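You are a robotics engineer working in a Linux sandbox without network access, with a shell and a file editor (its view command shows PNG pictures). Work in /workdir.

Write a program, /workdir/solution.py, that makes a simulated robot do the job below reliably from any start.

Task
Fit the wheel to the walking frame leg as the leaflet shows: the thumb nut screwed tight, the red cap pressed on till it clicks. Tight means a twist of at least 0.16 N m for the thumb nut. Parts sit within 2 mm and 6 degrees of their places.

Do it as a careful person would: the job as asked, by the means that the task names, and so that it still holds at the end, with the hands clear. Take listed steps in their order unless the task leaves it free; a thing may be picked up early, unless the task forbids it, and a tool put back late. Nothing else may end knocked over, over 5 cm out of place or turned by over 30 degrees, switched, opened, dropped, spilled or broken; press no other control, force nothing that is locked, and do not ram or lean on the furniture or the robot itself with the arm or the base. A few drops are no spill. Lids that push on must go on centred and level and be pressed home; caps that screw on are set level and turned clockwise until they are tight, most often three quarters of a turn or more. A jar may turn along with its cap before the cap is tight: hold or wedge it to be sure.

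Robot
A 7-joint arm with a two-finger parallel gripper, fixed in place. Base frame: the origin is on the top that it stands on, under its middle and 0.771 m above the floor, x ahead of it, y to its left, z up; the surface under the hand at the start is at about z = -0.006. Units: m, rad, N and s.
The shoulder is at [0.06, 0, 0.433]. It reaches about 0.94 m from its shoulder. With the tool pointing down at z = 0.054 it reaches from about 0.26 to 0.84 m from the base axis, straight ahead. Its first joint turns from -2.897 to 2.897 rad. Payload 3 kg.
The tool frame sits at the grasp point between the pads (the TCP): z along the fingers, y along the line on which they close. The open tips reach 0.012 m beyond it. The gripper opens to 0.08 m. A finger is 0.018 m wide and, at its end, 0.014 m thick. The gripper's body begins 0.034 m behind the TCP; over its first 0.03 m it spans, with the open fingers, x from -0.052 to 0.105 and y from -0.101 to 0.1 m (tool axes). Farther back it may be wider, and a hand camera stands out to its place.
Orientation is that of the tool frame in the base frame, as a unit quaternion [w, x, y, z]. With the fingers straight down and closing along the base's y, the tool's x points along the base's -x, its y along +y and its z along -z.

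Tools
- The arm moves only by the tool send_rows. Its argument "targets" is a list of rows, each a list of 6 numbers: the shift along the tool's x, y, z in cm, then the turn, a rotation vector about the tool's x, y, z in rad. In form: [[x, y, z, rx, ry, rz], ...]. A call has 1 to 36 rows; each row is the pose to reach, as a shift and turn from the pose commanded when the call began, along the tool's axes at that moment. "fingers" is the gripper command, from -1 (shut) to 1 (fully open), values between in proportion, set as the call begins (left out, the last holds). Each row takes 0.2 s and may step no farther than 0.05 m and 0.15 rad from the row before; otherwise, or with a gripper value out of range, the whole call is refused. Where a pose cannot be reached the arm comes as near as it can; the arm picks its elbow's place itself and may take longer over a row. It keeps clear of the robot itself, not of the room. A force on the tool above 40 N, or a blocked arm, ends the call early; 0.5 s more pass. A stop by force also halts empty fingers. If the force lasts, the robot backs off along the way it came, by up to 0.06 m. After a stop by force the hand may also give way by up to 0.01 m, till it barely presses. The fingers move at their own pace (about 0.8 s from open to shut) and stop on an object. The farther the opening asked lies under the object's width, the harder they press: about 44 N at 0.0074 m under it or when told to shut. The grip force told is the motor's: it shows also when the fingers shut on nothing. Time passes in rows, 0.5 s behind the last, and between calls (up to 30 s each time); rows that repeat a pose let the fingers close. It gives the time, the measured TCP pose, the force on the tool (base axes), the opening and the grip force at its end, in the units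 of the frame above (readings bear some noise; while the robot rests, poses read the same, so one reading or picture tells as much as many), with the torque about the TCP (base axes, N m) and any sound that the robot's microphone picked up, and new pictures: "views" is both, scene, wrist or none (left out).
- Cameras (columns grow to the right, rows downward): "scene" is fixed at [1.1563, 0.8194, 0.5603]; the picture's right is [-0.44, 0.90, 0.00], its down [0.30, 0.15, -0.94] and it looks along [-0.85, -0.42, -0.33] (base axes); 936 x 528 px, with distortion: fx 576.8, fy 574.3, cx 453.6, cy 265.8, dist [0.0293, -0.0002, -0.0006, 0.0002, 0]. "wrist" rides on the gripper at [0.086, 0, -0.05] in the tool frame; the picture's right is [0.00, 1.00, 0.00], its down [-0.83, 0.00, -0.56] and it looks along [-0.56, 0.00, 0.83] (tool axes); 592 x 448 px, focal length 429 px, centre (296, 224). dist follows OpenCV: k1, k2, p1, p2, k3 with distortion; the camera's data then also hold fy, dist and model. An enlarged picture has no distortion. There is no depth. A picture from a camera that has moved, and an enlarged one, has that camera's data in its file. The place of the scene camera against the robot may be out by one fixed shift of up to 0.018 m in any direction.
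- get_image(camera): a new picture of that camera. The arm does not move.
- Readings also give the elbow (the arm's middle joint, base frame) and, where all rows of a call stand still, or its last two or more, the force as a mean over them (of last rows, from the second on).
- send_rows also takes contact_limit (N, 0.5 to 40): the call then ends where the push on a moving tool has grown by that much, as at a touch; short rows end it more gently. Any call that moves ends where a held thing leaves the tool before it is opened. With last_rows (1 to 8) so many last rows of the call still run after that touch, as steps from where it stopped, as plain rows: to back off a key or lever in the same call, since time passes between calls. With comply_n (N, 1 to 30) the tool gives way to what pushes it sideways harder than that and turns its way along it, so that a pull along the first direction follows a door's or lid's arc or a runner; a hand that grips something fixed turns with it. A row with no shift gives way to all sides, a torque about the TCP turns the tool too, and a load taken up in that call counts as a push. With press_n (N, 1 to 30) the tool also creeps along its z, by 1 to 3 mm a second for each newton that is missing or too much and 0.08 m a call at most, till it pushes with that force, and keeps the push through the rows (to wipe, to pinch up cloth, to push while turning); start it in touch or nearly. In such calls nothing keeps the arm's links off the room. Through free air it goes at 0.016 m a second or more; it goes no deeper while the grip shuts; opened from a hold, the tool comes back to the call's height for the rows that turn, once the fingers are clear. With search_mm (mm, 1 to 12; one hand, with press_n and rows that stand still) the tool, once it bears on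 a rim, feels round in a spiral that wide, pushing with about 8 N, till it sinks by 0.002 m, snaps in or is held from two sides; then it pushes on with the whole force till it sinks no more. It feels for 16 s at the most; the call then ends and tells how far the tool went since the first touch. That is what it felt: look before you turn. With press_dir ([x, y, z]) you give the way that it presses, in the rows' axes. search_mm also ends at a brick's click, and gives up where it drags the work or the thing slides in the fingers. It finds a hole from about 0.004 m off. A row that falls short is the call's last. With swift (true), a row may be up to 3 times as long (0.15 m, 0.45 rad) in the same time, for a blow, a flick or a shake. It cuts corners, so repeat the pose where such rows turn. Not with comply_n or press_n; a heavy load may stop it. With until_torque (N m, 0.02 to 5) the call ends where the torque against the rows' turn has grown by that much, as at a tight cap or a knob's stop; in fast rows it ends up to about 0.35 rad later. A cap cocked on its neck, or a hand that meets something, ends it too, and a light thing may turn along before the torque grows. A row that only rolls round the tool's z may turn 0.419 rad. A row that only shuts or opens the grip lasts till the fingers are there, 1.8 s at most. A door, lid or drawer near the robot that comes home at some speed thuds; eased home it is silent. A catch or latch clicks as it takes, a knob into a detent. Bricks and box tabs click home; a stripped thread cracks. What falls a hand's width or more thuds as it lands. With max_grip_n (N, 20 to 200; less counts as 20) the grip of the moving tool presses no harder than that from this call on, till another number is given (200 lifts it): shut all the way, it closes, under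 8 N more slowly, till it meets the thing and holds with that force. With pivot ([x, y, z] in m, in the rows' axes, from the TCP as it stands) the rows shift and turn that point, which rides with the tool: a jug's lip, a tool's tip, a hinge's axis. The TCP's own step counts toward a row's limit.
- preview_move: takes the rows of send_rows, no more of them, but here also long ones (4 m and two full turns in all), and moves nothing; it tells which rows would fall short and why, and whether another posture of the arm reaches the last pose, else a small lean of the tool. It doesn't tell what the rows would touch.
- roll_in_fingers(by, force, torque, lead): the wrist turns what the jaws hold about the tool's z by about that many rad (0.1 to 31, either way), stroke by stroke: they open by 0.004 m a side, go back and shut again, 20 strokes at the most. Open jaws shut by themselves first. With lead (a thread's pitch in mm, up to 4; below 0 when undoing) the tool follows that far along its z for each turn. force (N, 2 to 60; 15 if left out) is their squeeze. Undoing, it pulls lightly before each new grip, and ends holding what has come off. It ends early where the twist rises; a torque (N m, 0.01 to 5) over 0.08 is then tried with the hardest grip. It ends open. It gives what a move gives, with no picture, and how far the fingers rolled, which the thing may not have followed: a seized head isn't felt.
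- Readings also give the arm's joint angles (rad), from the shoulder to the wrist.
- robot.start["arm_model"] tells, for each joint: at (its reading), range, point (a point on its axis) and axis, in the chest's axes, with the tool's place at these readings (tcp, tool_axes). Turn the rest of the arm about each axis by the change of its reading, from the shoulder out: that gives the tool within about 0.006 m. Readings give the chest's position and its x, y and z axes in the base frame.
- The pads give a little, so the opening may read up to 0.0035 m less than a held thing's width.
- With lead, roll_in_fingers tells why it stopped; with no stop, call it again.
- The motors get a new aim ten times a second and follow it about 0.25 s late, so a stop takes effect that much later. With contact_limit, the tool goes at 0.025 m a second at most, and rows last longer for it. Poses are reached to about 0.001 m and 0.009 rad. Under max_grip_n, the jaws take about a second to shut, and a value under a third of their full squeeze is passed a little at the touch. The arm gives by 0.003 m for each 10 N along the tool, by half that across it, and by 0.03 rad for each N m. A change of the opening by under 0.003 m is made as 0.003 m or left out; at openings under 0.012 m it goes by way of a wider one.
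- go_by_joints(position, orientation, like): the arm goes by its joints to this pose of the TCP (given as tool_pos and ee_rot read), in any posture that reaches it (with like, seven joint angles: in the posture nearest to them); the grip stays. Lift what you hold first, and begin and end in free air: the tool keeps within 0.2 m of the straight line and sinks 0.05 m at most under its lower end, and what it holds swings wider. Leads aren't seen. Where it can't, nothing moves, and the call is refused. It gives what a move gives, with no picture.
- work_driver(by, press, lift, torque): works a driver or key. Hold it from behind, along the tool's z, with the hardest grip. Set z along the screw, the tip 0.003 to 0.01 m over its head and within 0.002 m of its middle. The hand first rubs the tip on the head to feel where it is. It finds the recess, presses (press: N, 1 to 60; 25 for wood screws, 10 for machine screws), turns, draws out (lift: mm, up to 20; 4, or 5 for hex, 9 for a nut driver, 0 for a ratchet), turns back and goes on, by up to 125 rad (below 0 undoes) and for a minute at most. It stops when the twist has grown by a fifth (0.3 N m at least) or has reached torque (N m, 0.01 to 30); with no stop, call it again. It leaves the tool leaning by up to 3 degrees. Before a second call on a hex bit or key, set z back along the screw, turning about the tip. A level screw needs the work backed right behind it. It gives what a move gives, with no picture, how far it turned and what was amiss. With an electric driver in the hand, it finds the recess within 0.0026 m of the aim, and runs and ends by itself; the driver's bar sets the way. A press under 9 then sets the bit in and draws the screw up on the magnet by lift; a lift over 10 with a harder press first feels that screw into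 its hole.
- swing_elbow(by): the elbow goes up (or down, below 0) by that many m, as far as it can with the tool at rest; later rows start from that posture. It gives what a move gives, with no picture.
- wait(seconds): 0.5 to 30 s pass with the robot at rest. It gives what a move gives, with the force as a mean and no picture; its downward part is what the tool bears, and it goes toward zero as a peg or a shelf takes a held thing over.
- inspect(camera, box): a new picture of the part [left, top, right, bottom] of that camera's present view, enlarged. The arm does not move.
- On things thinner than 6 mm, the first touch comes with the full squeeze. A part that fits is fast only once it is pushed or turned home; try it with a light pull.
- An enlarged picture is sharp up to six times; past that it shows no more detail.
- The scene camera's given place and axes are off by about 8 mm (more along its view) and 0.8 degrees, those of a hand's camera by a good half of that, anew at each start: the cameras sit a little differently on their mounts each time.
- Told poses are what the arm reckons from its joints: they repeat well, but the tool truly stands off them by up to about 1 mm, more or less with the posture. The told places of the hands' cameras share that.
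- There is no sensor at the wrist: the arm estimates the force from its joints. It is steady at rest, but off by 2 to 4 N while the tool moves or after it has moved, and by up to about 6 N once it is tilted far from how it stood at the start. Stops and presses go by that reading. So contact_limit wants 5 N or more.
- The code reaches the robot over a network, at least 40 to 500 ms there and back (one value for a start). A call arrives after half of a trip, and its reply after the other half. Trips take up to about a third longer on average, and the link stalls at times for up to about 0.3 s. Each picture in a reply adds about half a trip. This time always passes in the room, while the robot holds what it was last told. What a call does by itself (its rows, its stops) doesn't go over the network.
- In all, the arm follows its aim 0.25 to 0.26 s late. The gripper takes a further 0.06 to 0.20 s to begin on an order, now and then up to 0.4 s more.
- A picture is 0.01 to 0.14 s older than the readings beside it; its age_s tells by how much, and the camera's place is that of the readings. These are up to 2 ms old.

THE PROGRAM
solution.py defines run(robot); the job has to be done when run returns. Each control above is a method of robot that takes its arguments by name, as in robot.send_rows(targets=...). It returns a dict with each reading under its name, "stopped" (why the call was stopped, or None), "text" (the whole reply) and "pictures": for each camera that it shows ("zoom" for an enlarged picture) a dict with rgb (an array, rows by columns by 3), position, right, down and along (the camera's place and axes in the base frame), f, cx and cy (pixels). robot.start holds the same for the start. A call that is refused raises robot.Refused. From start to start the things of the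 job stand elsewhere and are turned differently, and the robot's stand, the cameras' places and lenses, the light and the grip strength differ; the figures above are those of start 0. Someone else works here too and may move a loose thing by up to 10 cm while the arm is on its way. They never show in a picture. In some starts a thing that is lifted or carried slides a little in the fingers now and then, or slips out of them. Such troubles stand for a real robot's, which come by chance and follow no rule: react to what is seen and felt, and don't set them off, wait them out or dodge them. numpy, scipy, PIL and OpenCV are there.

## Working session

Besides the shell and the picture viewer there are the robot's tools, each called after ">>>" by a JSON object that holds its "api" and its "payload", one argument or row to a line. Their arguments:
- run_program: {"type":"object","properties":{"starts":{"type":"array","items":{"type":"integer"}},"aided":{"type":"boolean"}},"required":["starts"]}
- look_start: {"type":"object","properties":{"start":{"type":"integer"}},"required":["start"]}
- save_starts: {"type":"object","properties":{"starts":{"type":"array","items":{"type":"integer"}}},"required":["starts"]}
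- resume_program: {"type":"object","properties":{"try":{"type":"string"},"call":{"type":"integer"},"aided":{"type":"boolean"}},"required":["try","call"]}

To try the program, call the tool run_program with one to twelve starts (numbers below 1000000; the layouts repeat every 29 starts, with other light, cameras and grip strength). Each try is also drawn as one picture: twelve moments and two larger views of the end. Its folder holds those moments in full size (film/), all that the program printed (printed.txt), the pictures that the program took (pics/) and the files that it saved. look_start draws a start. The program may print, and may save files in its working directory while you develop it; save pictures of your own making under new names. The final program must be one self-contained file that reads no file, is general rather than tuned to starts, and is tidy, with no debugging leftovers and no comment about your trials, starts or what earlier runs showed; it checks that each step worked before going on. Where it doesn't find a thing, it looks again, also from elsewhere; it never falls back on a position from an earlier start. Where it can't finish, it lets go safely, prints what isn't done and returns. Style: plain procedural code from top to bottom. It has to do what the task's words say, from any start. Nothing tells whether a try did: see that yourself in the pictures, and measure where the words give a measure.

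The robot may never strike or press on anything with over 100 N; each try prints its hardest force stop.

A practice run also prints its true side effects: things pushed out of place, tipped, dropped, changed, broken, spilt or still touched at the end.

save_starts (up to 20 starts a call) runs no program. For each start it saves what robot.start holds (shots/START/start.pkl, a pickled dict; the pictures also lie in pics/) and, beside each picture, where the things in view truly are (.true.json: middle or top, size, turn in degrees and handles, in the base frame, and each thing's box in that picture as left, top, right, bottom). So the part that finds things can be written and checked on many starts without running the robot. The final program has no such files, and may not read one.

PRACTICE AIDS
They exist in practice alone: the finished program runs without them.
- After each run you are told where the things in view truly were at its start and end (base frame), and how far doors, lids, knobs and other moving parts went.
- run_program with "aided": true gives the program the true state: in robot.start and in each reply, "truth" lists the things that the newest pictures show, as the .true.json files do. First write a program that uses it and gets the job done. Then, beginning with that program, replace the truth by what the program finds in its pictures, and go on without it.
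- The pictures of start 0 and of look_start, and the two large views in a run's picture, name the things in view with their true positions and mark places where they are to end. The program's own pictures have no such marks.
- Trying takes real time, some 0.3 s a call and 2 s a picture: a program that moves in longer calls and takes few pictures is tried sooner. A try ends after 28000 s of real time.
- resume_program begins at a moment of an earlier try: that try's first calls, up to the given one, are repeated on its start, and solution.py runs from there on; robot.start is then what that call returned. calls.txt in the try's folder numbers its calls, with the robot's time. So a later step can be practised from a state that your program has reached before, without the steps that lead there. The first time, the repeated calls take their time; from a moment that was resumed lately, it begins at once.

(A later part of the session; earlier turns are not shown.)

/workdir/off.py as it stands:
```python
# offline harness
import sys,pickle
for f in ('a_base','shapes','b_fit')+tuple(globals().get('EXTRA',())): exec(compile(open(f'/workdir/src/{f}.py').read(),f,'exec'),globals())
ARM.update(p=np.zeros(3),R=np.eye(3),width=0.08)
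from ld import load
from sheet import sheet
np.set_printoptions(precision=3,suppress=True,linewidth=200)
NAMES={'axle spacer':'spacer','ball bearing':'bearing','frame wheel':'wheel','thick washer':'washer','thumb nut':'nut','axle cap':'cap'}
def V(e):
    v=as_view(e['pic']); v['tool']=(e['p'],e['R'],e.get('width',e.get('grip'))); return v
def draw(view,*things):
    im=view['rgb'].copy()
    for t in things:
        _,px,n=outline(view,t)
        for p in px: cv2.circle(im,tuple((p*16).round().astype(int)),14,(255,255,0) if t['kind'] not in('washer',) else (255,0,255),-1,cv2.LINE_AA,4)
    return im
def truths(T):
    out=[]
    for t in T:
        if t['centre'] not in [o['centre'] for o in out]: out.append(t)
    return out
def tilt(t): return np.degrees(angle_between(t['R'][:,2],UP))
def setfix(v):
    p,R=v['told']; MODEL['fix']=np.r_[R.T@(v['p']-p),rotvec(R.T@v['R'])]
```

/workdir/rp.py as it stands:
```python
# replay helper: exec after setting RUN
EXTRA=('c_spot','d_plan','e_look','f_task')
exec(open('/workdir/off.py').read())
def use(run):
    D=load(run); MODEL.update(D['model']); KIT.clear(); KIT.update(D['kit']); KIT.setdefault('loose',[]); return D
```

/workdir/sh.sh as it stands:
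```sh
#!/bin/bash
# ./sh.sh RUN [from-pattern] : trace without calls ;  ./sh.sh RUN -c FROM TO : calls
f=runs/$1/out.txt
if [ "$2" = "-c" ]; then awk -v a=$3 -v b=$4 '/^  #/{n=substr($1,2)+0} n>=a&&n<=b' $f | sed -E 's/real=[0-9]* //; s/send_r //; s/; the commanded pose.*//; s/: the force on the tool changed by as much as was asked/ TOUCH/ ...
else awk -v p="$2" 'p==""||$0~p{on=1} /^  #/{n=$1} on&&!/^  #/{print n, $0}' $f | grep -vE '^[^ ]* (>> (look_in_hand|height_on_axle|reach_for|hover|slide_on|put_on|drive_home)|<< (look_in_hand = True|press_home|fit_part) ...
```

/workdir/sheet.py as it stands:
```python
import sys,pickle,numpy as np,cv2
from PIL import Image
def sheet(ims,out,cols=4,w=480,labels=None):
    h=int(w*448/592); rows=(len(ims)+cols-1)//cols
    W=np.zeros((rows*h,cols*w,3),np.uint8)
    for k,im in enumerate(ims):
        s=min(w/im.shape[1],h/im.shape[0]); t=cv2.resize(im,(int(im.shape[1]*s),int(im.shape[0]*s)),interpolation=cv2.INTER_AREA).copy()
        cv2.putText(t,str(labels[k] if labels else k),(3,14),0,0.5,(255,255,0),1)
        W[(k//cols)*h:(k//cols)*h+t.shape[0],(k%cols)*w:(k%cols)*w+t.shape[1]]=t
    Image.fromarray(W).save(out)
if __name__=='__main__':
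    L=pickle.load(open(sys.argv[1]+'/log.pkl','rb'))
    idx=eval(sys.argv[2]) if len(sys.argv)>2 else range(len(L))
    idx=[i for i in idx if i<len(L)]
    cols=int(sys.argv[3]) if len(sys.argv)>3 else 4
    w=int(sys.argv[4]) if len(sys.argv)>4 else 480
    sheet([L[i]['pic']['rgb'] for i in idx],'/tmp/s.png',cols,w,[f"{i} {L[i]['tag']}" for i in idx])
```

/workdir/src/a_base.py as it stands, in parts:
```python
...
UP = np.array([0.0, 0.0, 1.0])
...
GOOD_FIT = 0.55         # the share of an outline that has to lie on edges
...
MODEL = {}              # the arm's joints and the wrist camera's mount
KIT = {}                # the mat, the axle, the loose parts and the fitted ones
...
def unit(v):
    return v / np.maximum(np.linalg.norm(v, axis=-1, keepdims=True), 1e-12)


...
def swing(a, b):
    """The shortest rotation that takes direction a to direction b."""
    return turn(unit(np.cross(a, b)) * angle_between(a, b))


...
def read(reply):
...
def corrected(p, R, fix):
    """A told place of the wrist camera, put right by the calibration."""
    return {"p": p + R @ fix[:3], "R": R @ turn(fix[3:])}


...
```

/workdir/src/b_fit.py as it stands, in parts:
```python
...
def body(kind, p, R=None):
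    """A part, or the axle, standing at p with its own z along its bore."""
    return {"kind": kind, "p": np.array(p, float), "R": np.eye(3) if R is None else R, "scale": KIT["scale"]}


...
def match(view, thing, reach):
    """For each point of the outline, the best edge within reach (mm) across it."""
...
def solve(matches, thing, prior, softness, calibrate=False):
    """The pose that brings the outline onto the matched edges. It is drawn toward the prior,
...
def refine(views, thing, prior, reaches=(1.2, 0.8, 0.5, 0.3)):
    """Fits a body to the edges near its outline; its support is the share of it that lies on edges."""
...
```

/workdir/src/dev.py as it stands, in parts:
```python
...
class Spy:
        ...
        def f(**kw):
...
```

View /workdir/start0/pics/000_scene.png

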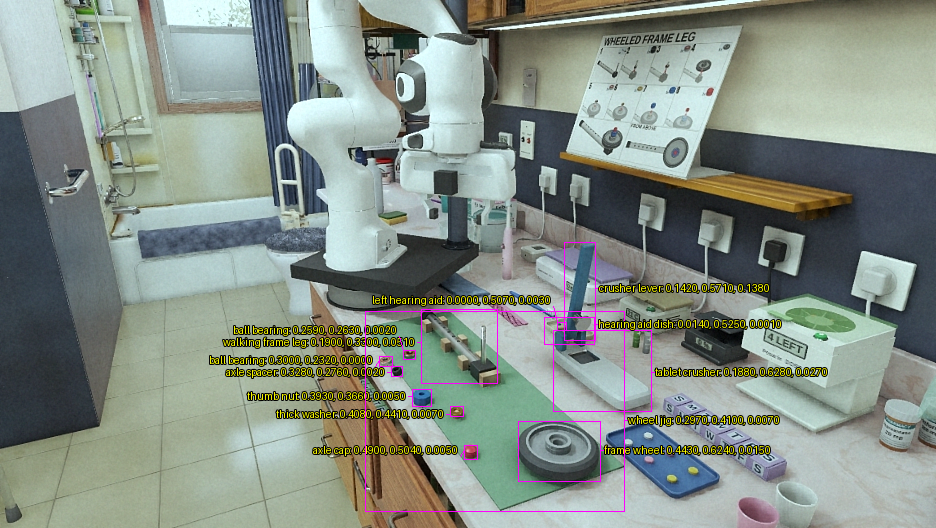

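```bash
cd /workdir && ./sh.sh 014_start6 | head -90; python3 sm.py 014
```

```text
 >> measure_kit
 >> survey
#5 FIT pic 1 fit_lying<scan<survey washer sup 0.73 p [0.5308 0.0749 0.0013] tilt 7.9 d [1.8, -1.0, -8.5] err [0.8, -1.1, -5.7] truetilt 0
#6 FIT pic 2 fit_lying<scan<survey nut sup 0.77 p [0.5673 0.2517 0.0003] tilt 0.4 d [5.2, 4.8, -8.0] err [0.3, 0.7, -4.7] truetilt 0
#7 FIT pic 3 fit_lying<scan<survey cap sup 0.87 p [ 0.5842  0.1854 -0.0028] tilt 0.2 d [4.2, -0.4, -9.4] err [1.2, 0.4, -7.8] truetilt 0
#8 FIT pic 4 fit_lying<scan<survey bearing sup 0.81 p [ 0.3377 -0.0184 -0.0039] tilt 12.4 d [-1.3, -1.2, -7.6] err [-2.3, -3.4, -3.9] truetilt 12
#9 FIT pic 5 fit_lying<scan<survey bearing sup 0.29 p [ 0.3737  0.0459 -0.0454] tilt 11.4 d [-9.3, -6.0, -49.1] err [33.7, 60.9, -45.4] truetilt 12
#10 FIT pic 6 fit_lying<scan<survey spacer sup 0.79 p [ 0.3818  0.0512 -0.0034] tilt 0.2 d [-3.2, -5.7, -7.9] err [-2.2, -2.8, -6.4] truetilt 0
#14 FIT pic 8 fit_lying<scan<survey bearing sup 0.85 p [ 0.2911 -0.038  -0.0072] tilt 0.8 d [0.7, -2.1, -10.9] err [0.1, -3.0, -5.2] truetilt 0
#18 FIT pic 10 fit_lying<scan<survey wheel sup 0.85 p [0.7123 0.139  0.0088] tilt 0.8 d [5.6, -2.0, -7.9] err [0.3, -1.0, -5.2] truetilt 0
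#18 >> search
#18 << search = None
#18 << survey = .
#18 >> find_axle .
#20 FIT pic 11 fit_axle<find_axle axle sup 0.87 p [0.4173 0.1514 0.1038] tilt 0.2 d [9.1, 0.9, -4.2] err [1.6, 1.3, -0.2] truetilt 0
#22 FIT pic 12 fit_axle<find_axle axle sup 0.79 p [0.4172 0.1493 0.1037] tilt 0.3 d [-0.1, -2.0, -0.1] err [1.5, -0.7, -0.3] truetilt 0
#24 FIT pic 13 fit_axle<find_axle axle sup 0.81 p [0.415  0.1487 0.1045] tilt 0.2 d [-2.3, -0.6, 0.8] err [-0.7, -1.3, 0.5] truetilt 0
#24 << find_axle = .
#24 >> calibrate_on <washer [0.5308 0.0749 0.0013]>
#27 FIT pic 14 fit_lying<calibrate_on washer sup 0.79 p [0.5316 0.0781 0.0065] tilt 1.3 d [0.8, 3.2, 5.2] err [1.6, 2.1, -0.5] truetilt 0
#31 FIT pic 15 fit_lying<calibrate_on washer sup 0.80 p [0.5307 0.0763 0.0064] tilt 0.1 d [-0.9, -1.8, -0.0] err [0.7, 0.3, -0.6] truetilt 0
#35 FIT pic 16 fit_lying<calibrate_on washer sup 0.71 p [0.5317 0.0758 0.0047] tilt 4.0 d [0.9, -0.5, -1.7] err [1.7, -0.2, -2.3] truetilt 0
#39 FIT pic 17 fit_lying<calibrate_on washer sup 0.86 p [0.5317 0.074  0.0057] tilt 0.6 d [0.1, -1.8, 1.0] err [1.7, -2.0, -1.3] truetilt 0
#44 FIT pic 18 fit_lying<calibrate_on washer sup 0.82 p [0.5288 0.0744 0.0057] tilt 0.8 d [-2.9, 0.4, 0.0] err [-1.2, -1.6, -1.3] truetilt 0
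#48 FIT pic 19 fit_lying<calibrate_on washer sup 0.83 p [0.5268 0.0747 0.0054] tilt 0.6 d [-2.0, 0.3, -0.3] err [-3.2, -1.3, -1.6] truetilt 0
#48 << calibrate_on = False
#48    fix [0. 0. 0. 0. 0. 0.] scale 1.0
#48 >> calibrate_on <cap [ 0.5842  0.1854 -0.0028]>
#53 FIT pic 20 fit_lying<calibrate_on cap sup 0.87 p [0.5838 0.1875 0.0028] tilt 0.1 d [-0.4, 2.1, 5.6] err [0.8, 2.5, -2.2] truetilt 0
#56 FIT pic 21 fit_lying<calibrate_on cap sup 0.85 p [0.5836 0.1853 0.0016] tilt 0.7 d [-0.3, -2.3, -1.2] err [0.6, 0.3, -3.4] truetilt 0
#60 FIT pic 22 fit_lying<calibrate_on cap sup 0.85 p [0.5855 0.1838 0.0016] tilt 9.5 d [1.9, -1.4, 0.1] err [2.5, -1.2, -3.4] truetilt 0
#65 FIT pic 23 fit_lying<calibrate_on cap sup 0.87 p [0.5871 0.1844 0.002 ] tilt 0.2 d [1.6, 0.6, 0.4] err [4.1, -0.6, -3.0] truetilt 0
#70 FIT pic 24 fit_lying<calibrate_on cap sup 0.85 p [0.5818 0.1816 0.0024] tilt 0.1 d [-5.3, -2.8, 0.3] err [-1.2, -3.4, -2.6] truetilt 0
#74 FIT pic 25 fit_lying<calibrate_on cap sup 0.85 p [0.5809 0.1832 0.0031] tilt 0.5 d [-1.0, 1.6, 0.8] err [-2.1, -1.8, -1.9] truetilt 0
#74 << calibrate_on = False
#74    fix [0. 0. 0. 0. 0. 0.] scale 1.0
#74 >> calibrate_on <spacer [ 0.3818  0.0512 -0.0034]>
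#78 FIT pic 26 fit_lying<calibrate_on spacer sup 0.81 p [0.3857 0.0563 0.0019] tilt 0.5 d [3.8, 5.2, 5.3] err [1.7, 2.3, -1.1] truetilt 0
#82 FIT pic 27 fit_lying<calibrate_on spacer sup 0.78 p [0.3846 0.0535 0.0008] tilt 0.6 d [-1.1, -2.9, -1.1] err [0.6, -0.5, -2.2] truetilt 0
#86 FIT pic 28 fit_lying<calibrate_on spacer sup 0.86 p [ 0.3855  0.052  -0.0002] tilt 3.1 d [0.9, -1.5, -1.0] err [1.5, -2.0, -3.2] truetilt 0
#90 FIT pic 29 fit_lying<calibrate_on spacer sup 0.85 p [0.3864 0.0507 0.0008] tilt 0.6 d [1.0, -1.3, 1.1] err [2.4, -3.3, -2.2] truetilt 0
#94 FIT pic 30 fit_lying<calibrate_on spacer sup 0.83 p [0.3825 0.0514 0.0018] tilt 0.4 d [-3.9, 0.7, 1.0] err [-1.5, -2.6, -1.2] truetilt 0
#98 FIT pic 31 fit_lying<calibrate_on spacer sup 0.78 p [0.3817 0.0522 0.0014] tilt 0.4 d [-0.8, 0.8, -0.4] err [-2.3, -1.8, -1.6] truetilt 0
#98 << calibrate_on = True
#98    fix [ 1.9111 -1.7503  0.29   -7.0086 -0.2436  2.887 ] scale 0.9797053908088822
#98 << measure_kit = None
#98    fix [ 1.9111 -1.7503  0.29   -7.0086 -0.2436  2.887 ] scale 0.9797053908088822
#98    part washer [0.5298 0.0773 0.0093] err [-0.2, 1.3, 2.3] truetilt 0
#98    part nut [0.566  0.2504 0.0089] err [-1.0, -0.6, 3.9] truetilt 0
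#98    part cap [0.5824 0.1854 0.0058] err [-0.6, 0.4, 0.8] truetilt 0
#98    part bearing [ 0.3404 -0.0136  0.0028] err [0.4, 1.4, 2.8] truetilt 12
#98    part spacer [0.3838 0.0545 0.0037] err [-0.2, 0.5, 0.7] truetilt 0
#98    part bearing [ 0.2909 -0.0342  0.0006] err [-0.1, 0.8, 2.6] truetilt 0
#98    part wheel [0.7112 0.1411 0.0163] err [-0.8, 1.1, 2.3] truetilt 0
#98    part axle [0.4151 0.1509 0.1048] err [-0.6, 0.8, 0.8] truetilt 0
#98    mat [0.4224 0.119  0.    ] [0.3106 0.1028] -0.001003896449050079
#98 >> fit_part spacer -73.4 3
#98 >> pick <spacer [0.3838 0.0545 0.0037]> .
#104 FIT pic 32 fit_lying<reach_for<pick spacer sup 0.81 p [0.3842 0.0541 0.004 ] tilt 0.4 d [0.4, -0.4, 0.3] err [0.2, 0.1, 1.0] truetilt 0
#105 << reach_for = <spacer [0.3842 0.0541 0.004 ]> <plan cost 0.10 p [0.3841 0.0541 0.0126] yaw -162 lean -0>
#110 FIT pic 33 look_in_hand<pick spacer sup 0.78 p [0.3834 0.0535 0.0523] tilt 0.4 d [-0.3, 0.7, -0.5] err [0.4, 0.5, 0.3] truetilt 0
#110    held [ 0.7171 -0.1202  8.8901] axis [-0.012  -0.0026 -0.9999]
#110 << pick = True
#112 FIT pic 34 fit_axle<look_at_axle<hover axle sup 0.82 p [0.415  0.1508 0.1048] tilt 0.2 d [-0.1, -0.0, 0.0] err [-0.7, 0.8, 0.8] truetilt 0
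#114 FIT pic 35 look_in_hand<hover spacer sup 0.76 p [0.4151 0.1507 0.1147] tilt 0.2 d [-0.3, 0.0, -0.2] err [0.1, -0.3, 0.7] truetilt 0
#114    held [0.9726 0.0044 9.1134] axis [-0.0112 -0.0034 -0.9999]
#114 << hover = True
#115 << slide_on = True
#117 << put_on_axle = True
#119 FIT pic 36 fit_axle<look_at_axle<height_on_axle axle sup 0.81 p [0.4155 0.1514 0.1048] tilt 0.2 d [0.5, 0.5, 0.0] err [0.3, -0.8, 0.8] truetilt 0
#120 FIT pic 37 height_on_axle spacer sup 0.63 p [0.4151 0.1517 0.0333] tilt 0.7 d [-0.4, 0.4, -35.6] err [-0.9, 0.7, 2.3] truetilt 0
#120 << height_on_axle = 0.000386
#120 << drive_home = True
#120 >> fit_part bearing -63.7 3
#120 >> pick <bearing [ 0.3404 -0.0136  0.0028]> .
#125 FIT pic 38 fit_lying<reach_for<pick bearing sup 0.81 p [ 0.3398 -0.0143  0.0003] tilt 12.2 d [-0.6, -0.8, -2.5] err [-0.2, 0.7, 0.3] truetilt 12
#127 FIT pic 39 fit_lying<reach_for<pick bearing sup 0.81 p [ 0.3397 -0.0143  0.0007] tilt 12.2 d [-0.1, -0.0, 0.4] err [-0.3, 0.7, 0.7] truetilt 12
#127 << reach_for = <bearing [ 0.3397 -0.0143  0.0007]> <plan cost 1.15 p [ 0.3404 -0.0171  0.0115] yaw 103 lean -5>
#132 FIT pic 40 look_in_hand<pick bearing sup 0.83 p [ 0.3384 -0.0098  0.0499] tilt 12.2 d [-0.4, -0.5, -0.4] err [-0.6, 0.2, 0.9] truetilt 12
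#132    held [ 3.5786 -0.155  10.4125] axis [-0.2885 -0.0039 -0.9575]
#132 << pick = True
#132 >> put_down
#136 FIT pic 41 look_in_hand<put_down bearing sup 0.88 p [0.5558 0.1228 0.0432] tilt 0.5 d [-0.0, 0.4, 0.4] err [-0.2, 0.8, 0.2] truetilt 0
#136    held [ 3.8209 -0.11    9.939 ] axis [-0.2902 -0.0044 -0.957 ]
#140 << put_down = None
#140 >> pick <bearing [0.5554 0.1225 0.0028]> .
#143 FIT pic 42 fit_lying<reach_for<pick bearing sup 0.84 p [0.5556 0.1222 0.0022] tilt 0.1 d [0.1, -0.3, -0.5] err [-0.4, 0.2, 1.2] truetilt 0
#143 << reach_for = <bearing [0.5556 0.1222 0.0022]> <plan cost 0.15 p [0.5556 0.1222 0.0113] yaw 120 lean 0>
#148 FIT pic 43 look_in_hand<pick bearing sup 0.83 p [0.5553 0.1236 0.0512] tilt 0.1 d [-0.4, 0.8, -0.4] err [-0.7, 0.6, 0.2] truetilt 0
#148    held [1.2873 0.1591 9.4812] axis [ 0.0033  0.0015 -1.    ]
5: calib | spa#43 h-2.8 | bea#66 h26.1 press h-0.3 | whe#130 put_d put_d h-0.6 | bea#187 h12.1 press h-0.4 | was#241 h-0.4 | nut#263 h9.6 screw #307screw_down=F h-0.2 screw h-0.3 | cap#324 #343 SNAP h0.2
6: calib #48calibrate_on=F calib #74calibrate_on=F calib | spa#98 h0.4 | bea#120 put_d h25.2 press h-0.2 | whe#192
7: calib | spa#48 #61 LEFT lost #66pick=F h0.9 | bea#85 h26.7 press h0.0 | whe#141 #149 LEFT lost #153pick=F h0.3 | bea#174 h8.9 press h0.4 | was#229 h0.2 | nut#253 put_d h11.3 screw h0.6 | cap#313 #331 SNAP h0.6
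8: calib | spa#46 low(19 fit_lying@reac spacer 0.07) lost #57pick=F low(28 height_on spacer 0.54) h-1.1 | bea#79 h24.0 press h0.3 | whe#134 h0.2 | bea#165 h12.0 press h0.0 | was#221 h0.2 | nut#242 put_d h8.4 screw h0.2 | cap#293 #315 SNAP h0.8
9: calib | spa#48 h-1.2 | bea#75 h35.2 press h29.5 press h0.3 | whe#150
10: calib | spa#44 put_d h0.8 | bea#82 h22.5 press h12.2 press #143 FSTOP h0.0 | whe#148 put_d put_d h-0.0 | bea#207 h7.8 press h0.5 | was#259 h-0.2 | nut#280 h7.5 screw h0.1 | cap#314 #336 SNAP h0.6
11: calib | spa#47 touch h0.7 | bea#75 put_d touch h24.0 press h0.4 | whe#150 low(44 look_in_h wheel 0.55) low(44 look_in_h wheel 0.53) h0.0 | bea#178 put_d #196 FSTOP peck h6.4 press h0.2 | was#254 h0.1 | nut#277 h9.6 screw h0.4 | cap#319 #345 SNAP h0.7
15: calib | spa#48 low(25 height_on spacer 0.53) h-2.2 | bea#74 h27.3 press h-0.2 | whe#132/workdir/sm.py:21: SyntaxWarning: invalid escape sequence '\w'
  elif re.match('<< \w+ = False',l): o.append(n+l.split()[1]+'=F')
```

```bash
cd /workdir && python3 tab.py $(seq 0 19) | cut -c1-220
```

```text
0 leg [0.19, 0.33, 0.051] [0.297, 0.038, 0.107] 51.0 [-0.002, 0.105] base [-376  -60] sh [-338 -107] tcp [109 -43] 0.3151 [ 0.969 -0.108  0.063  2.527  0.01   0.721  1.025]
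     space[  45 -141]T19 beari[ -9 -96] wheel[388 -12]r=0.765 beari[  -7 -147]T10 washe[ 223 -100] nut[ 156 -135] cap[ 324 -124] lever[157 189](80.0) jig[130 -33]
1 leg [0.394, 0.029, 0.05] [0.304, 0.039, 0.109] -4.0 [-0.004, 0.105] base [-391  -56] sh [-331  -52] tcp [ 97 218] 0.2622 [ 0.487  0.147  0.005  2.375 -0.002  0.621  0.494]
     space[ 110 -116] beari[ -45 -114] wheel[389  -5]r=0.782 beari[-101  -96] washe[ 229 -103] nut[222 -15] cap[ 290 -131] lever[160 187](80.0)
2 leg [0.03, 0.406, 0.05] [0.306, 0.039, 0.11] 75.0 [-0.005, 0.105] base [-400  -76] sh [-384 -134] tcp [ -25 -323] 0.269 [ 0.792 -0.122  0.035  2.7    0.009  0.564  0.82 ]
     space[141 -91] beari[-32 -98] wheel[423 -82]r=0.823 beari[ -44 -140] washe[ 231 -101] nut[294 -40] cap[306  64] jig[133 -33]
3 leg [0.152, 0.355, 0.049] [0.295, 0.038, 0.106] 56.0 [-0.004, 0.102] base [-379  -72] sh [-346 -122] tcp [  24 -394] 0.2788 [ 0.339 -0.009  0.005  2.529  0.     0.623  0.344]
     space[  68 -126] beari[ -85 -149] wheel[ 378 -107]r=0.758 beari[ -38 -139]T16 washe[223 -98] nut[211 -12] cap[157 -61]
4 leg [0.364, 0.019, 0.051] [0.312, 0.04, 0.112] -11.0 [-0.005, 0.107] base [-354  -88] sh [-295  -77] tcp [168 100] 0.2838 [ 0.161  0.073  0.012  2.405 -0.002  0.663  0.175]
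     space[140  65] beari[ -38 -136] wheel[369 -12]r=0.727 beari[-74  91] washe[ 236 -102] nut[ 330 -110] cap[268 -29] lever[161 188](80.0) jig[136 -34]
5 leg [0.121, -0.385, 0.052] [0.307, 0.039, 0.11] -82.0 [-0.004, 0.107] base [-398  -66] sh [-390   -7] tcp [  51 -278] 0.3287 [-1.969  0.047 -0.012  2.297  0.     0.799 -1.979]
     space[ 102 -131] beari[  -1 -105] wheel[376 -78]r=0.774 beari[-100  -97] washe[ 232 -104] nut[ 164 -140] cap[208  -8] jig[134 -35]
6 leg [0.29, 0.121, 0.051] [0.296, 0.038, 0.107] 13.0 [-0.003, 0.104] base [-310  -53] sh [-251  -66] tcp [242  18] 0.2764 [ 0.368  0.101  0.028  2.389 -0.005  0.651  0.398]
     space[ 77 -86] beari[ -34 -152] wheel[415 -76]r=0.726 beari[  18 -144]T12 washe[224 -98] nut[299  64] cap[300  -4] lever[154 190](80.0) jig[129 -32]
7 leg [0.214, 0.242, 0.049] [0.307, 0.039, 0.11] 36.0 [-0.006, 0.104] base [-315  -70] sh [-267 -105] tcp [126 253] 0.2824 [ 1.346  0.169  0.023  2.276 -0.005  0.696  1.372]
     space[ 98 -60] beari[ -36 -119] wheel[435 -31]r=0.752 beari[ -34 -159] washe[ 231 -105] nut[203 -57] cap[ 277 -142] lever[162 187](80.0)
8 leg [0.071, -0.32, 0.047] [0.291, 0.037, 0.105] -86.0 [-0.005, 0.1] base [-324  -49] sh [-320   11] tcp [ 48 -86] 0.3456 [-1.758 -0.386 -0.002  2.714 -0.003  0.815 -1.759]
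     space[ 80 -85] beari[   5 -133] wheel[347 -64]r=0.672 beari[ -50 -148] washe[219 -97] nut[214  23] cap[288  38] lever[154 189](80.0) jig[127 -33]
9 leg [0.061, 0.393, 0.052] [0.299, 0.038, 0.108] 75.0 [-0.002, 0.106] base [-395  -43] sh [-380 -101] tcp [ -11 -449] 0.2772 [0.552 0.119 0.002 2.361 0.    0.661 0.559]
     space[ 133 -119] beari[-30 -95] wheel[388 -48]r=0.783 beari[ -33 -146]T12 washe[226 -99] nut[261  -3] cap[176  -8]
10 leg [0.186, 0.325, 0.051] [0.29, 0.037, 0.104] 48.0 [-0.002, 0.103] base [-366  -79] sh [-326 -124] tcp [  51 -328] 0.2464 [ 0.337 -0.002  0.005  2.637  0.     0.506  0.342]
     space[  85 -138]T20 beari[-16 -99] wheel[364 -29]r=0.732 beari[  18 -148] washe[219 -96] nut[172 -63] cap[197  12] jig[127 -32]
11 leg [0.098, -0.375, 0.047] [0.291, 0.037, 0.105] -82.0 [-0.005, 0.1] base [-385  -45] sh [-377   15] tcp [  -9 -160] 0.3203 [-1.862 -0.248 -0.012  2.663 -0.005  0.724 -1.873]
     space[45 43] beari[   3 -137]T17 wheel[441 -35]T9r=0.827 beari[ -60 -140]T14 washe[220 -98] nut[ 271 -115] cap[261 -17] jig[127 -33] lever[153 190](80.0)
12 leg [0.15, 0.343, 0.05] [0.308, 0.039, 0.111] 54.0 [-0.006, 0.105] base [-366  -80] sh [-330 -129] tcp [118 -85] 0.349 [ 0.984 -0.178  0.058  2.503  0.007  0.815  1.033]
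     space[ 84 109] beari[ -34 -132] wheel[356 -50]r=0.723 beari[-101  -98] washe[ 232 -103] nut[226 -56] cap[219  57] lever[161 188](80.0) jig[134 -35]
13 leg [0.317, 0.045, 0.048] [0.292, 0.037, 0.105] -2.0 [-0.005, 0.1] base [-315  -56] sh [-255  -54] tcp [  56 -324] 0.2417 [-0.742 -0.028 -0.007  2.69   0.     0.48  -0.747]
     space[148 -81] beari[ -24 -143]T11 wheel[416 -34]r=0.732 beari[ -71 -125] washe[221 -98] nut[ 281 -129] cap[237 -61] jig[127 -34]
14 leg [0.381, 0.035, 0.052] [0.293, 0.037, 0.105] -4.0 [-0.001, 0.105] base [-378  -61] sh [-318  -57] tcp [ -34 -364] 0.3511 [-0.892 -0.278 -0.003  2.599 -0.002  0.82  -0.894]
     space[ 86 -91] beari[ -83 -145]T10 wheel[347 -14]r=0.726 beari[  -9 -145]T11 washe[221 -98] nut[ 303 -122] cap[ 154 -101]
15 leg [0.183, 0.309, 0.055] [0.31, 0.039, 0.112] 45.0 [-0.001, 0.11] base [-348  -89] sh [-305 -132] tcp [ 79 140] 0.2494 [ 1.388  0.093  0.012  2.496 -0.003  0.553  1.401]
     space[ 50 105] beari[  -3 -161] wheel[414 -20]r=0.765 beari[-101 -100] washe[ 234 -103] nut[219 -23] cap[305 -86] lever[161 188](80.0) jig[136 -34]
16 leg [0.056, 0.487, 0.049] [0.297, 0.038, 0.107] 75.0 [-0.005, 0.102] base [-485  -72] sh [-469 -130] tcp [-25  65] 0.2544 [ 2.094  0.122 -0.365  2.449  0.079  0.581  1.667]
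     space[  74 -115] beari[   3 -109] wheel[351 -43]r=0.836 beari[-97 -95] washe[225 -98] nut[223 -40] cap[173 -67] lever[155 190](80.0) jig[130 -33]
17 leg [0.395, 0.029, 0.05] [0.304, 0.039, 0.11] -5.0 [-0.004, 0.105] base [-391  -63] sh [-331  -58] tcp [ 54 227] 0.3326 [ 0.508 -0.065  0.042  2.424  0.005  0.782  0.546]
     space[126 -58] beari[  18 -102] wheel[415 -31]r=0.807 beari[-100  -97] washe[ 230 -100] nut[ 297 -115] cap[203  28] lever[158 189](80.0)
18 leg [0.012, 0.394, 0.05] [0.311, 0.04, 0.112] 81.0 [-0.006, 0.106] base [-391  -50] sh [-382 -109] tcp [  33 -219] 0.2519 [ 1.119 -0.014  0.035  2.632  0.002  0.524  1.154]
     space[ 113 -132] beari[  21 -152]T11 wheel[388 -57]r=0.779 beari[ -27 -149]T14 washe[ 235 -103] nut[188  21] cap[194 -54] jig[136 -34] lever[161 189](80.0)
19 leg [0.156, 0.285, 0.052] [0.307, 0.039, 0.111] 51.0 [-0.003, 0.108] base [-320  -58] sh [-282 -105] tcp [ 209 -243] 0.3139 [0.616 0.052 0.    2.335 0.    0.754 0.616]
     space[  79 -111] beari[   7 -149]T12 wheel[400 -28]r=0.720 beari[ -14 -103] washe[ 232 -103] nut[ 315 -139] cap[179 -73] jig[134 -35]
```

```bash
cd /workdir && cat ld.py && cat > t_cal2.py <<'E'
exec(open('/workdir/rp.py').read())
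import glob,os
def redo(D,idx):
    L=D['log']; MODEL['fix']=np.zeros(6); KIT['scale']=1.0; KIT['calibrated']=False
    views=[];matches=[]
    for i in idx:
        e=L[i]; v=V(e); fit=e['fits'][-1]['fit']
        if fit['support']>GOOD_FIT:
            part={**fit,'R':swing(UP,fit['R'][:,2])}; views.append(v); matches.append(match(v,refine([v],part,(part,0.01,0.3)),0.3))
    prior = body(part["kind"], part["p"]), 0.03, 0.3
    for reach in (6.0, 1.0, 0.6, 0.4):
        part = solve(matches, part, prior, reach / 2, calibrate=True)
        for view in views: view.update(corrected(*view["told"], MODEL["fix"]))
        matches = [match(view, part, min(reach, 1.0)) for view in views]
        if VERB: print('   ',reach,MODEL['fix']*1000,KIT['scale'],part['p'])
    fits = [refine([view], part, (part, 0.003, 0.3)) for view in views]
    misses = [np.linalg.norm(np.cross(fit["p"] - part["p"], unit(part["p"] - view["p"]))) for view, fit in zip(views, fits)]
    print(part['kind'],MODEL['fix']*1000,round(KIT['scale'],4),np.array(misses)*1000,np.array([f['support'] for f in fits]))
VERB=len(sys.argv)>2
for r in sorted(glob.glob('/workdir/runs/'+sys.argv[1])):
    D=use(os.path.basename(r)); L=D['log']
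    idx=[i for i,e in enumerate(L) if 'calibrate' in e['tag'] or 'calib' in str(e.get('who',''))]
    leg=[t for t in D['truth'] if t['name']=='walking frame leg']
    print(r,leg[0]['size'][0]/.3 if leg else '')
    for k in range(0,len(idx),6): redo(D,idx[k:k+6])
E
python3 t_cal2.py 014_start6 v; python3 t_cal2.py '014*'
```

```text
import pickle,cv2,numpy as np,sys
from sheet import sheet
def load(run):
    D=pickle.load(open(f'/workdir/runs/{run}/log.pkl','rb'))
    for e in D['log']: e['pic']['rgb']=cv2.imdecode(e['pic']['rgb'],cv2.IMREAD_COLOR)
    return D
if __name__=='__main__':
    L=load(sys.argv[1])['log']
    idx=eval(sys.argv[2]) if len(sys.argv)>2 else range(len(L))
    idx=[i for i in idx if i<len(L)]
    sheet([L[i]['pic']['rgb'] for i in idx],'/tmp/s.png',int(sys.argv[3]) if len(sys.argv)>3 else 6,int(sys.argv[4]) if len(sys.argv)>4 else 320,[f"{i} {L[i]['tag'][:30]}" for i in idx])
/workdir/runs/014_start6 0.9866666666666667
    6.0 [ 3.001 -1.372  1.004 -3.75  -6.996  5.49 ] 0.9812579053576288 [0.53  0.077 0.007]
    1.0 [ 3.07  -1.615  0.876 -4.955 -7.283  5.277] 0.9824023016650316 [0.53  0.077 0.007]
    0.6 [ 3.137 -1.709  0.756 -5.521 -7.529  4.984] 0.9833997004505294 [0.53  0.077 0.007]
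    0.4 [ 3.25  -1.641  0.697 -5.204 -7.952  4.744] 0.9839799046222796 [0.53  0.077 0.007]
washer [ 3.25  -1.641  0.697 -5.204 -7.952  4.744] 0.984 [0.088 0.047 0.061 0.019 0.684 0.364] [0.784 0.795 0.727 0.853 0.82  0.831]
    6.0 [  2.741  -3.006   0.6   -10.839  -5.221   5.422] 0.9840147897371718 [0.583 0.185 0.004]
    1.0 [  2.432  -3.505  -0.39  -15.817  -3.214   4.335] 0.9849190473975813 [0.583 0.185 0.004]
    0.6 [  2.291  -3.673  -0.821 -17.688  -2.418   4.193] 0.9854754428467559 [0.583 0.185 0.005]
    0.4 [  2.087  -3.852  -1.312 -19.866  -1.307   4.141] 0.9861604214558508 [0.583 0.185 0.005]
cap [  2.087  -3.852  -1.312 -19.866  -1.307   4.141] 0.9862 [0.099 0.099 0.731 0.059 0.236 0.095] [0.871 0.847 0.85  0.868 0.861 0.853]
    6.0 [ 1.93  -1.615  0.453 -5.93  -0.371  2.864] 0.9781559794147301 [0.384 0.054 0.004]
    1.0 [ 1.998 -1.74   0.419 -6.631 -0.718  2.925] 0.9796076851453976 [0.384 0.054 0.004]
    0.6 [ 1.973 -1.773  0.356 -6.958 -0.583  2.923] 0.9800431245475255 [0.384 0.054 0.004]
    0.4 [ 1.909 -1.744  0.289 -6.993 -0.23   2.869] 0.9797097513524204 [0.384 0.054 0.004]
spacer [ 1.909 -1.744  0.289 -6.993 -0.23   2.869] 0.9797 [0.079 0.039 0.312 0.042 0.048 0.14 ] [0.809 0.789 0.86  0.851 0.833 0.79 ]
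/workdir/runs/014_start10 0.9666666666666667
washer [ 5.746 -3.311  2.375 -3.289 -2.418 -3.275] 0.9675 [0.076 0.014 0.123 0.007 0.07  0.031] [0.796 0.758 0.769 0.796 0.777 0.767]
/workdir/runs/014_start11 0.97
washer [-1.397 -3.884 -5.842  2.522  0.454 -7.315] 0.9741 [0.033 0.018 0.091 0.014 0.036 0.016] [0.811 0.762 0.727 0.836 0.77  0.777]
/workdir/runs/014_start15 1.0333333333333334
washer [-3.047  2.342 -7.236  9.301 -0.504  8.74 ] 1.0284 [0.331 0.123 0.302 0.105 0.122 0.158] [0.695 0.798 0.599 0.845 0.861 0.851]
/workdir/runs/014_start5 1.0233333333333334
washer [-2.546 -0.593  8.495  5.298 10.223  7.425] 1.0228 [0.078 0.05  0.177 0.006 0.14  0.107] [0.684 0.827 0.69  0.835 0.785 0.756]
/workdir/runs/014_start6 0.9866666666666667
washer [ 3.25  -1.641  0.697 -5.204 -7.952  4.744] 0.984 [0.088 0.047 0.061 0.019 0.684 0.364] [0.784 0.795 0.727 0.853 0.82  0.831]
cap [  2.087  -3.852  -1.312 -19.866  -1.307   4.141] 0.9862 [0.099 0.099 0.731 0.059 0.236 0.095] [0.871 0.847 0.85  0.868 0.861 0.853]
spacer [ 1.909 -1.744  0.289 -6.993 -0.23   2.869] 0.9797 [0.079 0.039 0.312 0.042 0.048 0.14 ] [0.809 0.789 0.86  0.851 0.833 0.79 ]
/workdir/runs/014_start7 1.0233333333333334
washer [-3.382 -0.598 -3.376  1.105 -0.753  1.831] 1.0198 [0.045 0.038 0.062 0.076 0.127 0.155] [0.689 0.85  0.681 0.836 0.881 0.803]
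/workdir/runs/014_start8 0.97
washer [ -1.971   0.11   -0.747  -4.711 -11.639   2.635] 0.9716 [0.103 0.036 0.16  0.033 0.232 0.212] [0.755 0.763 0.678 0.834 0.787 0.832]
/workdir/runs/014_start9 0.9966666666666667
washer [-4.068 -3.542 -4.496  7.596  1.54   8.726] 0.9927 [0.128 0.03  0.286 0.03  0.142 0.061] [0.745 0.784 0.727 0.805 0.807 0.775]
```

```bash
cd /workdir && ./sh.sh 014_start6 -c 25 74 q | grep -v FIT | sed -E 's/F \[[^]]*\] Mz [-0-9.]* //; s/<calibrate_on//; s/<measure_kit//' | cut -c1-170
```

```text
  #25 go_by_ sweep<travel t=28.0 [0.5299, 0.0883, 0.1616] q [0.43, 0.36, -0.22, 2.44, -0.19, 0.38, -1.25] w 0.0801 {} 
  #26 move<travel t=29.2 [0.5294, 0.0881, 0.0896] q [0.41, 0.56, -0.19, 2.38, -0.18, 0.23, -1.23] w 0.0801 {} 
  #27 picture 14 close_picture
  #28 move<travel t=30.8 [0.5291, 0.0888, 0.1617] q [0.43, 0.35, -0.21, 2.44, -0.21, 0.39, -1.23] w 0.0801 {} 
  #29 go_by_ sweep<travel t=32.2 [0.6042, 0.1699, 0.1615] q [0.68, 0.57, -0.33, 2.07, -0.18, 0.63, -1.11] w 0.0801 {} 
  #30 move<travel t=33.0 [0.6044, 0.1711, 0.1473] q [0.68, 0.61, -0.33, 2.05, -0.18, 0.61, -1.09] w 0.0801 {} 
  #31 picture 15 close_picture
  #32 move<travel t=34.3 [0.6034, 0.1707, 0.1609] q [0.69, 0.57, -0.33, 2.06, -0.19, 0.64, -1.09] w 0.0801 {} 
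  #33 go_by_ sweep<travel t=36.2 [0.5566, 0.0925, 0.1608] q [0.35, 0.54, -0.13, 2.03, -0.09, 1.0, -0.26] w 0.0801 {} 
  #34 move<travel t=37.4 [0.5564, 0.0914, 0.0922] q [0.34, 0.7, -0.12, 1.99, -0.09, 0.89, -0.26] w 0.0801 {} 
  #35 picture 16 close_picture
  #36 move<travel t=39.0 [0.5551, 0.0917, 0.1616] q [0.35, 0.54, -0.12, 2.04, -0.1, 1.0, -0.26] w 0.0801 {} 
  #37 go_by_ sweep<travel t=41.0 [0.528, 0.1454, 0.1621] q [0.39, 0.36, -0.08, 2.51, 0.02, 0.12, 0.15] w 0.0801 {} 
  #38 move<travel t=41.8 [0.5272, 0.1471, 0.1564] q [0.39, 0.37, -0.07, 2.5, 0.02, 0.13, 0.14] w 0.0801 {} 
  #39 picture 17 close_picture
  #40 move<travel t=43.1 [0.5272, 0.1471, 0.1622] q [0.39, 0.36, -0.07, 2.5, 0.02, 0.14, 0.14] w 0.0801 {} 
  #41 go_by_ sweep<travel t=45.6 [0.5301, 0.0806, 0.1611] q [0.2, 0.34, -0.02, 2.46, 0.02, 0.33, 1.5] w 0.0801 {} 
  #42 move<sweep<travel t=46.4 [0.5322, 0.0742, 0.1613] q [0.18, 0.34, -0.02, 2.46, 0.02, 0.34, 1.48] w 0.0801 {} 
  #43 move<travel t=47.6 [0.5307, 0.0739, 0.0955] q [0.18, 0.53, -0.01, 2.4, 0.04, 0.21, 1.47] w 0.0801 {} 
  #44 picture 18 close_picture
  #45 move<travel t=49.3 [0.5298, 0.074, 0.1623] q [0.19, 0.34, -0.03, 2.46, 0.03, 0.35, 1.48] w 0.0801 {} 
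  #46 move<sweep<travel t=50.3 [0.5678, 0.0425, 0.1609] q [0.13, 0.4, -0.04, 2.35, 0.04, 0.39, 1.39] w 0.0801 {} 
  #47 move<travel t=51.3 [0.5675, 0.0424, 0.1151] q [0.13, 0.52, -0.04, 2.32, 0.06, 0.3, 1.39] w 0.0801 {} 
  #48 picture 19 close_picture
<< calibrate_on = False
   fix [0. 0. 0. 0. 0. 0.] scale 1.0
>> calibrate_on <cap [ 0.5842  0.1854 -0.0028]>
  #49 move<travel t=53.0 [0.5668, 0.0419, 0.1619] q [0.14, 0.4, -0.05, 2.35, 0.05, 0.39, 1.39] w 0.0801 {} 
  #50 move<sweep<travel t=54.1 [0.5573, 0.0882, 0.1621] q [0.18, 0.39, -0.01, 2.37, 0.02, 0.38, 1.5] w 0.0801 {} 
  #51 go_by_ sweep<travel t=58.9 [0.5846, 0.185, 0.1613] q [0.32, 0.49, 0.02, 2.18, -0.01, 0.47, -1.49] w 0.0801 {} 
  #52 move<travel t=60.1 [0.584, 0.1854, 0.0874] q [0.34, 0.67, 0.0, 2.13, 0.0, 0.34, -1.5] w 0.0801 {} 
  #53 picture 20 close_picture
  #54 move<travel t=61.8 [0.5836, 0.1856, 0.1611] q [0.33, 0.49, 0.01, 2.19, -0.01, 0.46, -1.49] w 0.0801 {} 
  #55 move<sweep<travel t=63.0 [0.6502, 0.2478, 0.1626] q [0.38, 0.66, 0.02, 1.84, -0.02, 0.64, -1.44] w 0.0801 {} 
  #56 picture 21 close_picture
  #57 move<sweep<travel t=64.3 [0.6536, 0.2343, 0.1632] q [0.38, 0.66, -0.0, 1.86, 0.01, 0.63, -1.48] w 0.0801 {} 
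  #58 go_by_ sweep<travel t=67.0 [0.612, 0.1953, 0.1613] q [0.34, 0.74, 0.01, 1.65, -0.01, 1.2, 0.0] w 0.0801 {} 
  #59 move<travel t=68.2 [0.6122, 0.1957, 0.087] q [0.33, 0.89, 0.01, 1.6, -0.01, 1.1, 0.0] w 0.0801 {} 
  #60 picture 22 close_picture
  #61 move<travel t=70.0 [0.6114, 0.195, 0.1616] q [0.33, 0.74, 0.01, 1.66, -0.01, 1.2, 0.0] w 0.0801 {} 
  #62 go_by_ sweep<travel t=72.8 [0.5123, 0.2, 0.1617] q [-0.1, 0.48, 0.45, 2.61, 0.01, -0.3, -0.49] w 0.0801 {} 
  #63 move<sweep<travel t=73.5 [0.5095, 0.2095, 0.1615] q [-0.06, 0.48, 0.44, 2.6, 0.04, -0.3, -0.48] w 0.0801 {} 
  #64 move<travel t=74.3 [0.5104, 0.2095, 0.1496] q [-0.04, 0.51, 0.42, 2.59, 0.04, -0.33, -0.49] w 0.0801 {} 
  #65 picture 23 close_picture
  #66 move<travel t=75.6 [0.5096, 0.2099, 0.1607] q [-0.06, 0.48, 0.44, 2.6, 0.04, -0.31, -0.48] w 0.0801 {} 
  #67 move<sweep<travel t=76.4 [0.5138, 0.1999, 0.1623] q [-0.1, 0.47, 0.45, 2.6, 0.01, -0.3, -0.48] w 0.0801 {} 
  #68 go_by_ sweep<travel t=79.9 [0.587, 0.184, 0.1622] q [0.36, 0.49, -0.02, 2.18, 0.02, 0.47, 1.49] w 0.0801 {} 
  #69 move<travel t=81.1 [0.5874, 0.1853, 0.0916] q [0.36, 0.67, -0.02, 2.12, 0.03, 0.35, 1.48] w 0.0801 {} 
  #70 picture 24 close_picture
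  #71 move<travel t=82.8 [0.5872, 0.1851, 0.1608] q [0.37, 0.49, -0.03, 2.18, 0.03, 0.47, 1.48] w 0.0801 {} 
  #72 go_by_ sweep<travel t=84.3 [0.6377, 0.1281, 0.1613] q [-0.11, 0.61, 0.28, 1.98, 0.21, 0.66, 1.12] w 0.0801 {} 
  #73 move<travel t=85.5 [0.6379, 0.1292, 0.0957] q [-0.09, 0.76, 0.26, 1.94, 0.21, 0.56, 1.09] w 0.0801 {} 
  #74 picture 25 close_picture
<< calibrate_on = False
   fix [0. 0. 0. 0. 0. 0.] scale 1.0
>> calibrate_on <spacer [ 0.3818  0.0512 -0.0034]>
```

```bash
cd /workdir && ./sh.sh 014_start7 -c 57 76 | cut -c1-230; ./sh.sh 014_start7 -c 145 162 | cut -c1-230; cat runs/014_start7/printed.txt; ls runs/014_start7
```

```text
  #57 move<settle<reach_for<pick t=64.6 [0.3273, 0.2504, 0.0528] F [-0.6, 0.0, 1.5] Mz 0.18 w 0.029 {} 
<< reach_for = <spacer [ 0.3275  0.2511 -0.0006]> <plan cost 0.10 p [0.3275 0.2511 0.0075] yaw -54 lean 0>
  #58 move<feel<pick<fit_part t=67.5 [0.3279, 0.2507, 0.007] F [-2.4, 1.1, 1.0] Mz 0.17 w 0.029 {'lim': 7} 
  #59 set_jaws<pick<fit_part t=68.8 [0.3279, 0.2508, 0.0081] F [-2.9, 0.9, 2.5] Mz 0.09 w 0.0185 {'fingers': -1.0} 
  #60 move<pick<fit_part t=69.8 [0.3278, 0.2509, 0.0136] F [-2.2, -0.4, -0.1] Mz 0.13 w 0.0185 {} 
  #61 move<pick<fit_part t=71.1 [0.3272, 0.2511, 0.0565] F [-1.6, 0.2, 2.5] Mz 0.1 w 0.0 {} stopped in row 3: the held thing left the tool
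>> lost .
  #62 set_jaws<lost<pick<fit_part t=72.6 [0.3273, 0.2512, 0.0564] F [-1.7, 0.1, 2.4] Mz 0.09 w 0.0799 {'fingers': 1.0} 
>> search .
  #63 move<travel<go_and_see<search t=74.0 [0.3264, 0.2503, 0.1587] F [-2.3, -1.0, 0.0] Mz 0.1 w 0.0799 {} 
  #64 go_by_ sweep<travel<go_and_see<search t=76.7 [0.3632, 0.281, 0.1995] F [-2.0, 0.4, 1.6] Mz 0.14 w 0.0799 {} 
  #65 picture 21 wide_picture<scan<search<lost
  #66 picture 22 close_picture<scan<search<lost
FIT pic 22 fit_lying<scan<search spacer sup 0.87 p [ 0.3258  0.2527 -0.0018] tilt 1.9 d [0.1, -4.7, -0.3] err [-0.2, -0.3, -1.8] truetilt 0 cpu 0.2
<< search = None
<< lost = None
<< pick = False
>> pick <spacer [ 0.3258  0.2527 -0.0018]> .
  #67 set_jaws<pick<fit_part t=78.5 [0.3631, 0.281, 0.1994] F [-1.9, 0.5, 1.6] Mz 0.15 w 0.0283 {'fingers': -0.285} 
>> reach_for <spacer [ 0.3258  0.2527 -0.0018]> .
  #68 go_by_ sweep<travel<reach_for<pick t=81.0 [0.3301, 0.251, 0.1591] F [-1.6, -0.2, 0.4] Mz 0.09 w 0.0283 {} 
  #69 move<travel<reach_for<pick t=82.3 [0.3303, 0.2501, 0.0525] F [-1.6, -1.0, 1.5] Mz 0.15 w 0.0283 {} 
  #70 picture 23 close_picture<reach_for<pick<fit_part
FIT pic 23 fit_lying<reach_for<pick spacer sup 0.86 p [ 0.3261  0.2532 -0.0009] tilt 0.5 d [0.3, 0.5, 0.9] err [0.1, 0.2, -0.9] truetilt 0 cpu 0.2
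<< reach_for = <spacer [ 0.3261  0.2532 -0.0009]> <plan cost 0.37 p [0.3258 0.2537 0.0094] yaw 142 lean 7>
  #71 move<feel<pick<fit_part t=85.3 [0.3259, 0.2535, 0.0094] F [-2.4, -1.1, 0.8] Mz 0.08 w 0.0283 {'lim': 7} 
  #72 set_jaws<pick<fit_part t=86.6 [0.3259, 0.2536, 0.0103] F [-1.9, -0.4, 2.0] Mz 0.02 w 0.0187 {'fingers': -1.0} 
  #73 move<pick<fit_part t=87.8 [0.3255, 0.2532, 0.0152] F [-1.5, -1.2, 1.3] Mz -0.04 w 0.0187 {} 
  #74 move<pick<fit_part t=88.9 [0.3305, 0.2511, 0.0585] F [-2.3, -0.1, 1.0] Mz 0.02 w 0.0187 {} 
>> look_in_hand
  #75 picture 24 close_picture<look_in_hand<pick<fit_part
FIT pic 24 look_in_hand<pick<fit_part spacer sup 0.86 p [0.3311 0.251  0.0476] tilt 0.4 d [0.4, 0.3, 0.3] err [1.1, 1.0, -0.4] truetilt 0 cpu 0.1
<< look_in_hand = True
   held [-1.8731  0.4901 10.7224] axis [ 0.1145 -0.0121 -0.9933]
<< pick = True
>> put_on_axle spacer -73.4 3
>> hover .
  #76 move<travel<look_at_axle<hover t=90.8 [0.3404, 0.3131, 0.1657] F [-1.7, -1.2, 1.0] Mz -0.02 w 0.0187 {} 
  #145 picture 39 close_picture<reach_for<pick<fit_part
FIT pic 39 fit_lying<reach_for<pick wheel sup 0.87 p [0.5839 0.4734 0.0104] tilt 0.2 d [-0.0, 0.7, -0.4] err [-0.1, 0.4, -1.6] truetilt 0 cpu 0.2
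<< reach_for = <wheel [0.5839 0.4734 0.0104]> <plan cost 0.03 p [0.584  0.4735 0.0311] yaw -142 lean 0>
  #146 move<feel<pick<fit_part t=170.5 [0.584, 0.4736, 0.0306] F [-0.6, 0.3, 2.0] Mz 0.27 w 0.0492 {'lim': 7} 
  #147 set_jaws<pick<fit_part t=171.8 [0.5841, 0.4733, 0.0305] F [-0.6, 0.0, 2.6] Mz 0.23 w 0.0389 {'fingers': -1.0} 
  #148 move<pick<fit_part t=172.8 [0.5841, 0.4733, 0.0365] F [-1.0, 0.2, 0.6] Mz 0.25 w 0.0389 {} 
  #149 move<pick<fit_part t=174.1 [0.5837, 0.4742, 0.0809] F [-2.0, -0.1, 1.0] Mz 0.1 w 0.0 {} stopped in row 3: the held thing left the tool
>> lost .
  #150 set_jaws<lost<pick<fit_part t=176.0 [0.5837, 0.4742, 0.0808] F [-1.9, 0.0, 1.0] Mz 0.1 w 0.0797 {'fingers': 1.0} 
>> search .
  #151 move<travel<go_and_see<search t=177.6 [0.5677, 0.4666, 0.2046] F [-1.6, -0.4, 0.7] Mz 0.24 w 0.0797 {} 
  #152 picture 40 wide_picture<scan<search<lost
  #153 picture 41 close_picture<scan<search<lost
FIT pic 41 fit_lying<scan<search wheel sup 0.88 p [0.5815 0.4784 0.0108] tilt 0.2 d [6.8, -0.9, 0.3] err [-0.5, -0.6, -1.2] truetilt 0 cpu 0.2
<< search = None
<< lost = None
<< pick = False
>> clear_way_for_wheel -49.7
<< clear_way_for_wheel = None
>> pick <wheel [0.5815 0.4784 0.0108]> .
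  #154 set_jaws<pick<fit_part t=181.5 [0.568, 0.4669, 0.2045] F [-1.6, -0.4, 1.0] Mz 0.21 w 0.0485 {'fingers': 0.224} 
>> reach_for <wheel [0.5815 0.4784 0.0108]> .
  #155 go_by_ sweep<travel<reach_for<pick t=183.2 [0.5816, 0.4792, 0.1589] F [-1.6, -0.2, 1.3] Mz 0.07 w 0.0485 {} 
  #156 move<travel<reach_for<pick t=184.4 [0.5816, 0.478, 0.077] F [-1.4, 0.2, 1.6] Mz 0.2 w 0.0485 {} 
  #157 picture 42 close_picture<reach_for<pick<fit_part
FIT pic 42 fit_lying<reach_for<pick wheel sup 0.86 p [0.5812 0.4786 0.0102] tilt 0.0 d [-0.3, 0.3, -0.5] err [-0.8, -0.4, -1.8] truetilt 0 cpu 0.2
<< reach_for = <wheel [0.5812 0.4786 0.0102]> <plan cost 0.04 p [0.5812 0.4787 0.0309] yaw -108 lean 0>
  #158 move<feel<pick<fit_part t=187.6 [0.5811, 0.4783, 0.0302] F [-1.2, -1.0, 1.3] Mz 0.17 w 0.0485 {'lim': 7} 
  #159 set_jaws<pick<fit_part t=188.8 [0.581, 0.4784, 0.0303] F [-1.8, -0.8, 1.5] Mz 0.19 w 0.0384 {'fingers': -1.0} 
  #160 move<pick<fit_part t=189.9 [0.5803, 0.4783, 0.0356] F [-2.1, -0.4, -1.5] Mz 0.26 w 0.0384 {} 
  #161 move<pick<fit_part t=191.1 [0.5812, 0.4788, 0.0803] F [-1.3, -1.9, -1.2] Mz 0.23 w 0.0384 {} 
>> look_in_hand
  #162 picture 43 close_picture<look_in_hand<pick<fit_part
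FIT pic 43 look_in_hand<pick<fit_part wheel sup 0.82 p [0.5808 0.4798 0.0603] tilt 0.2 d [-0.6, 0.8, 0.1] err [-0.2, 0.8, -1.7] truetilt 0 cpu 0.1
<< look_in_hand = True
   held [-0.9262  0.6306 19.9969] axis [ 0.0095  0.0009 -1.    ]
<< pick = True
>> put_on_axle wheel -49.7 -1.5
>> hover .
Done: the wheel is fitted, the nut is tight and the cap has clicked on.
calls.txt
film
film.png
log.pkl
out.txt
pics
printed.txt
solution.py
```

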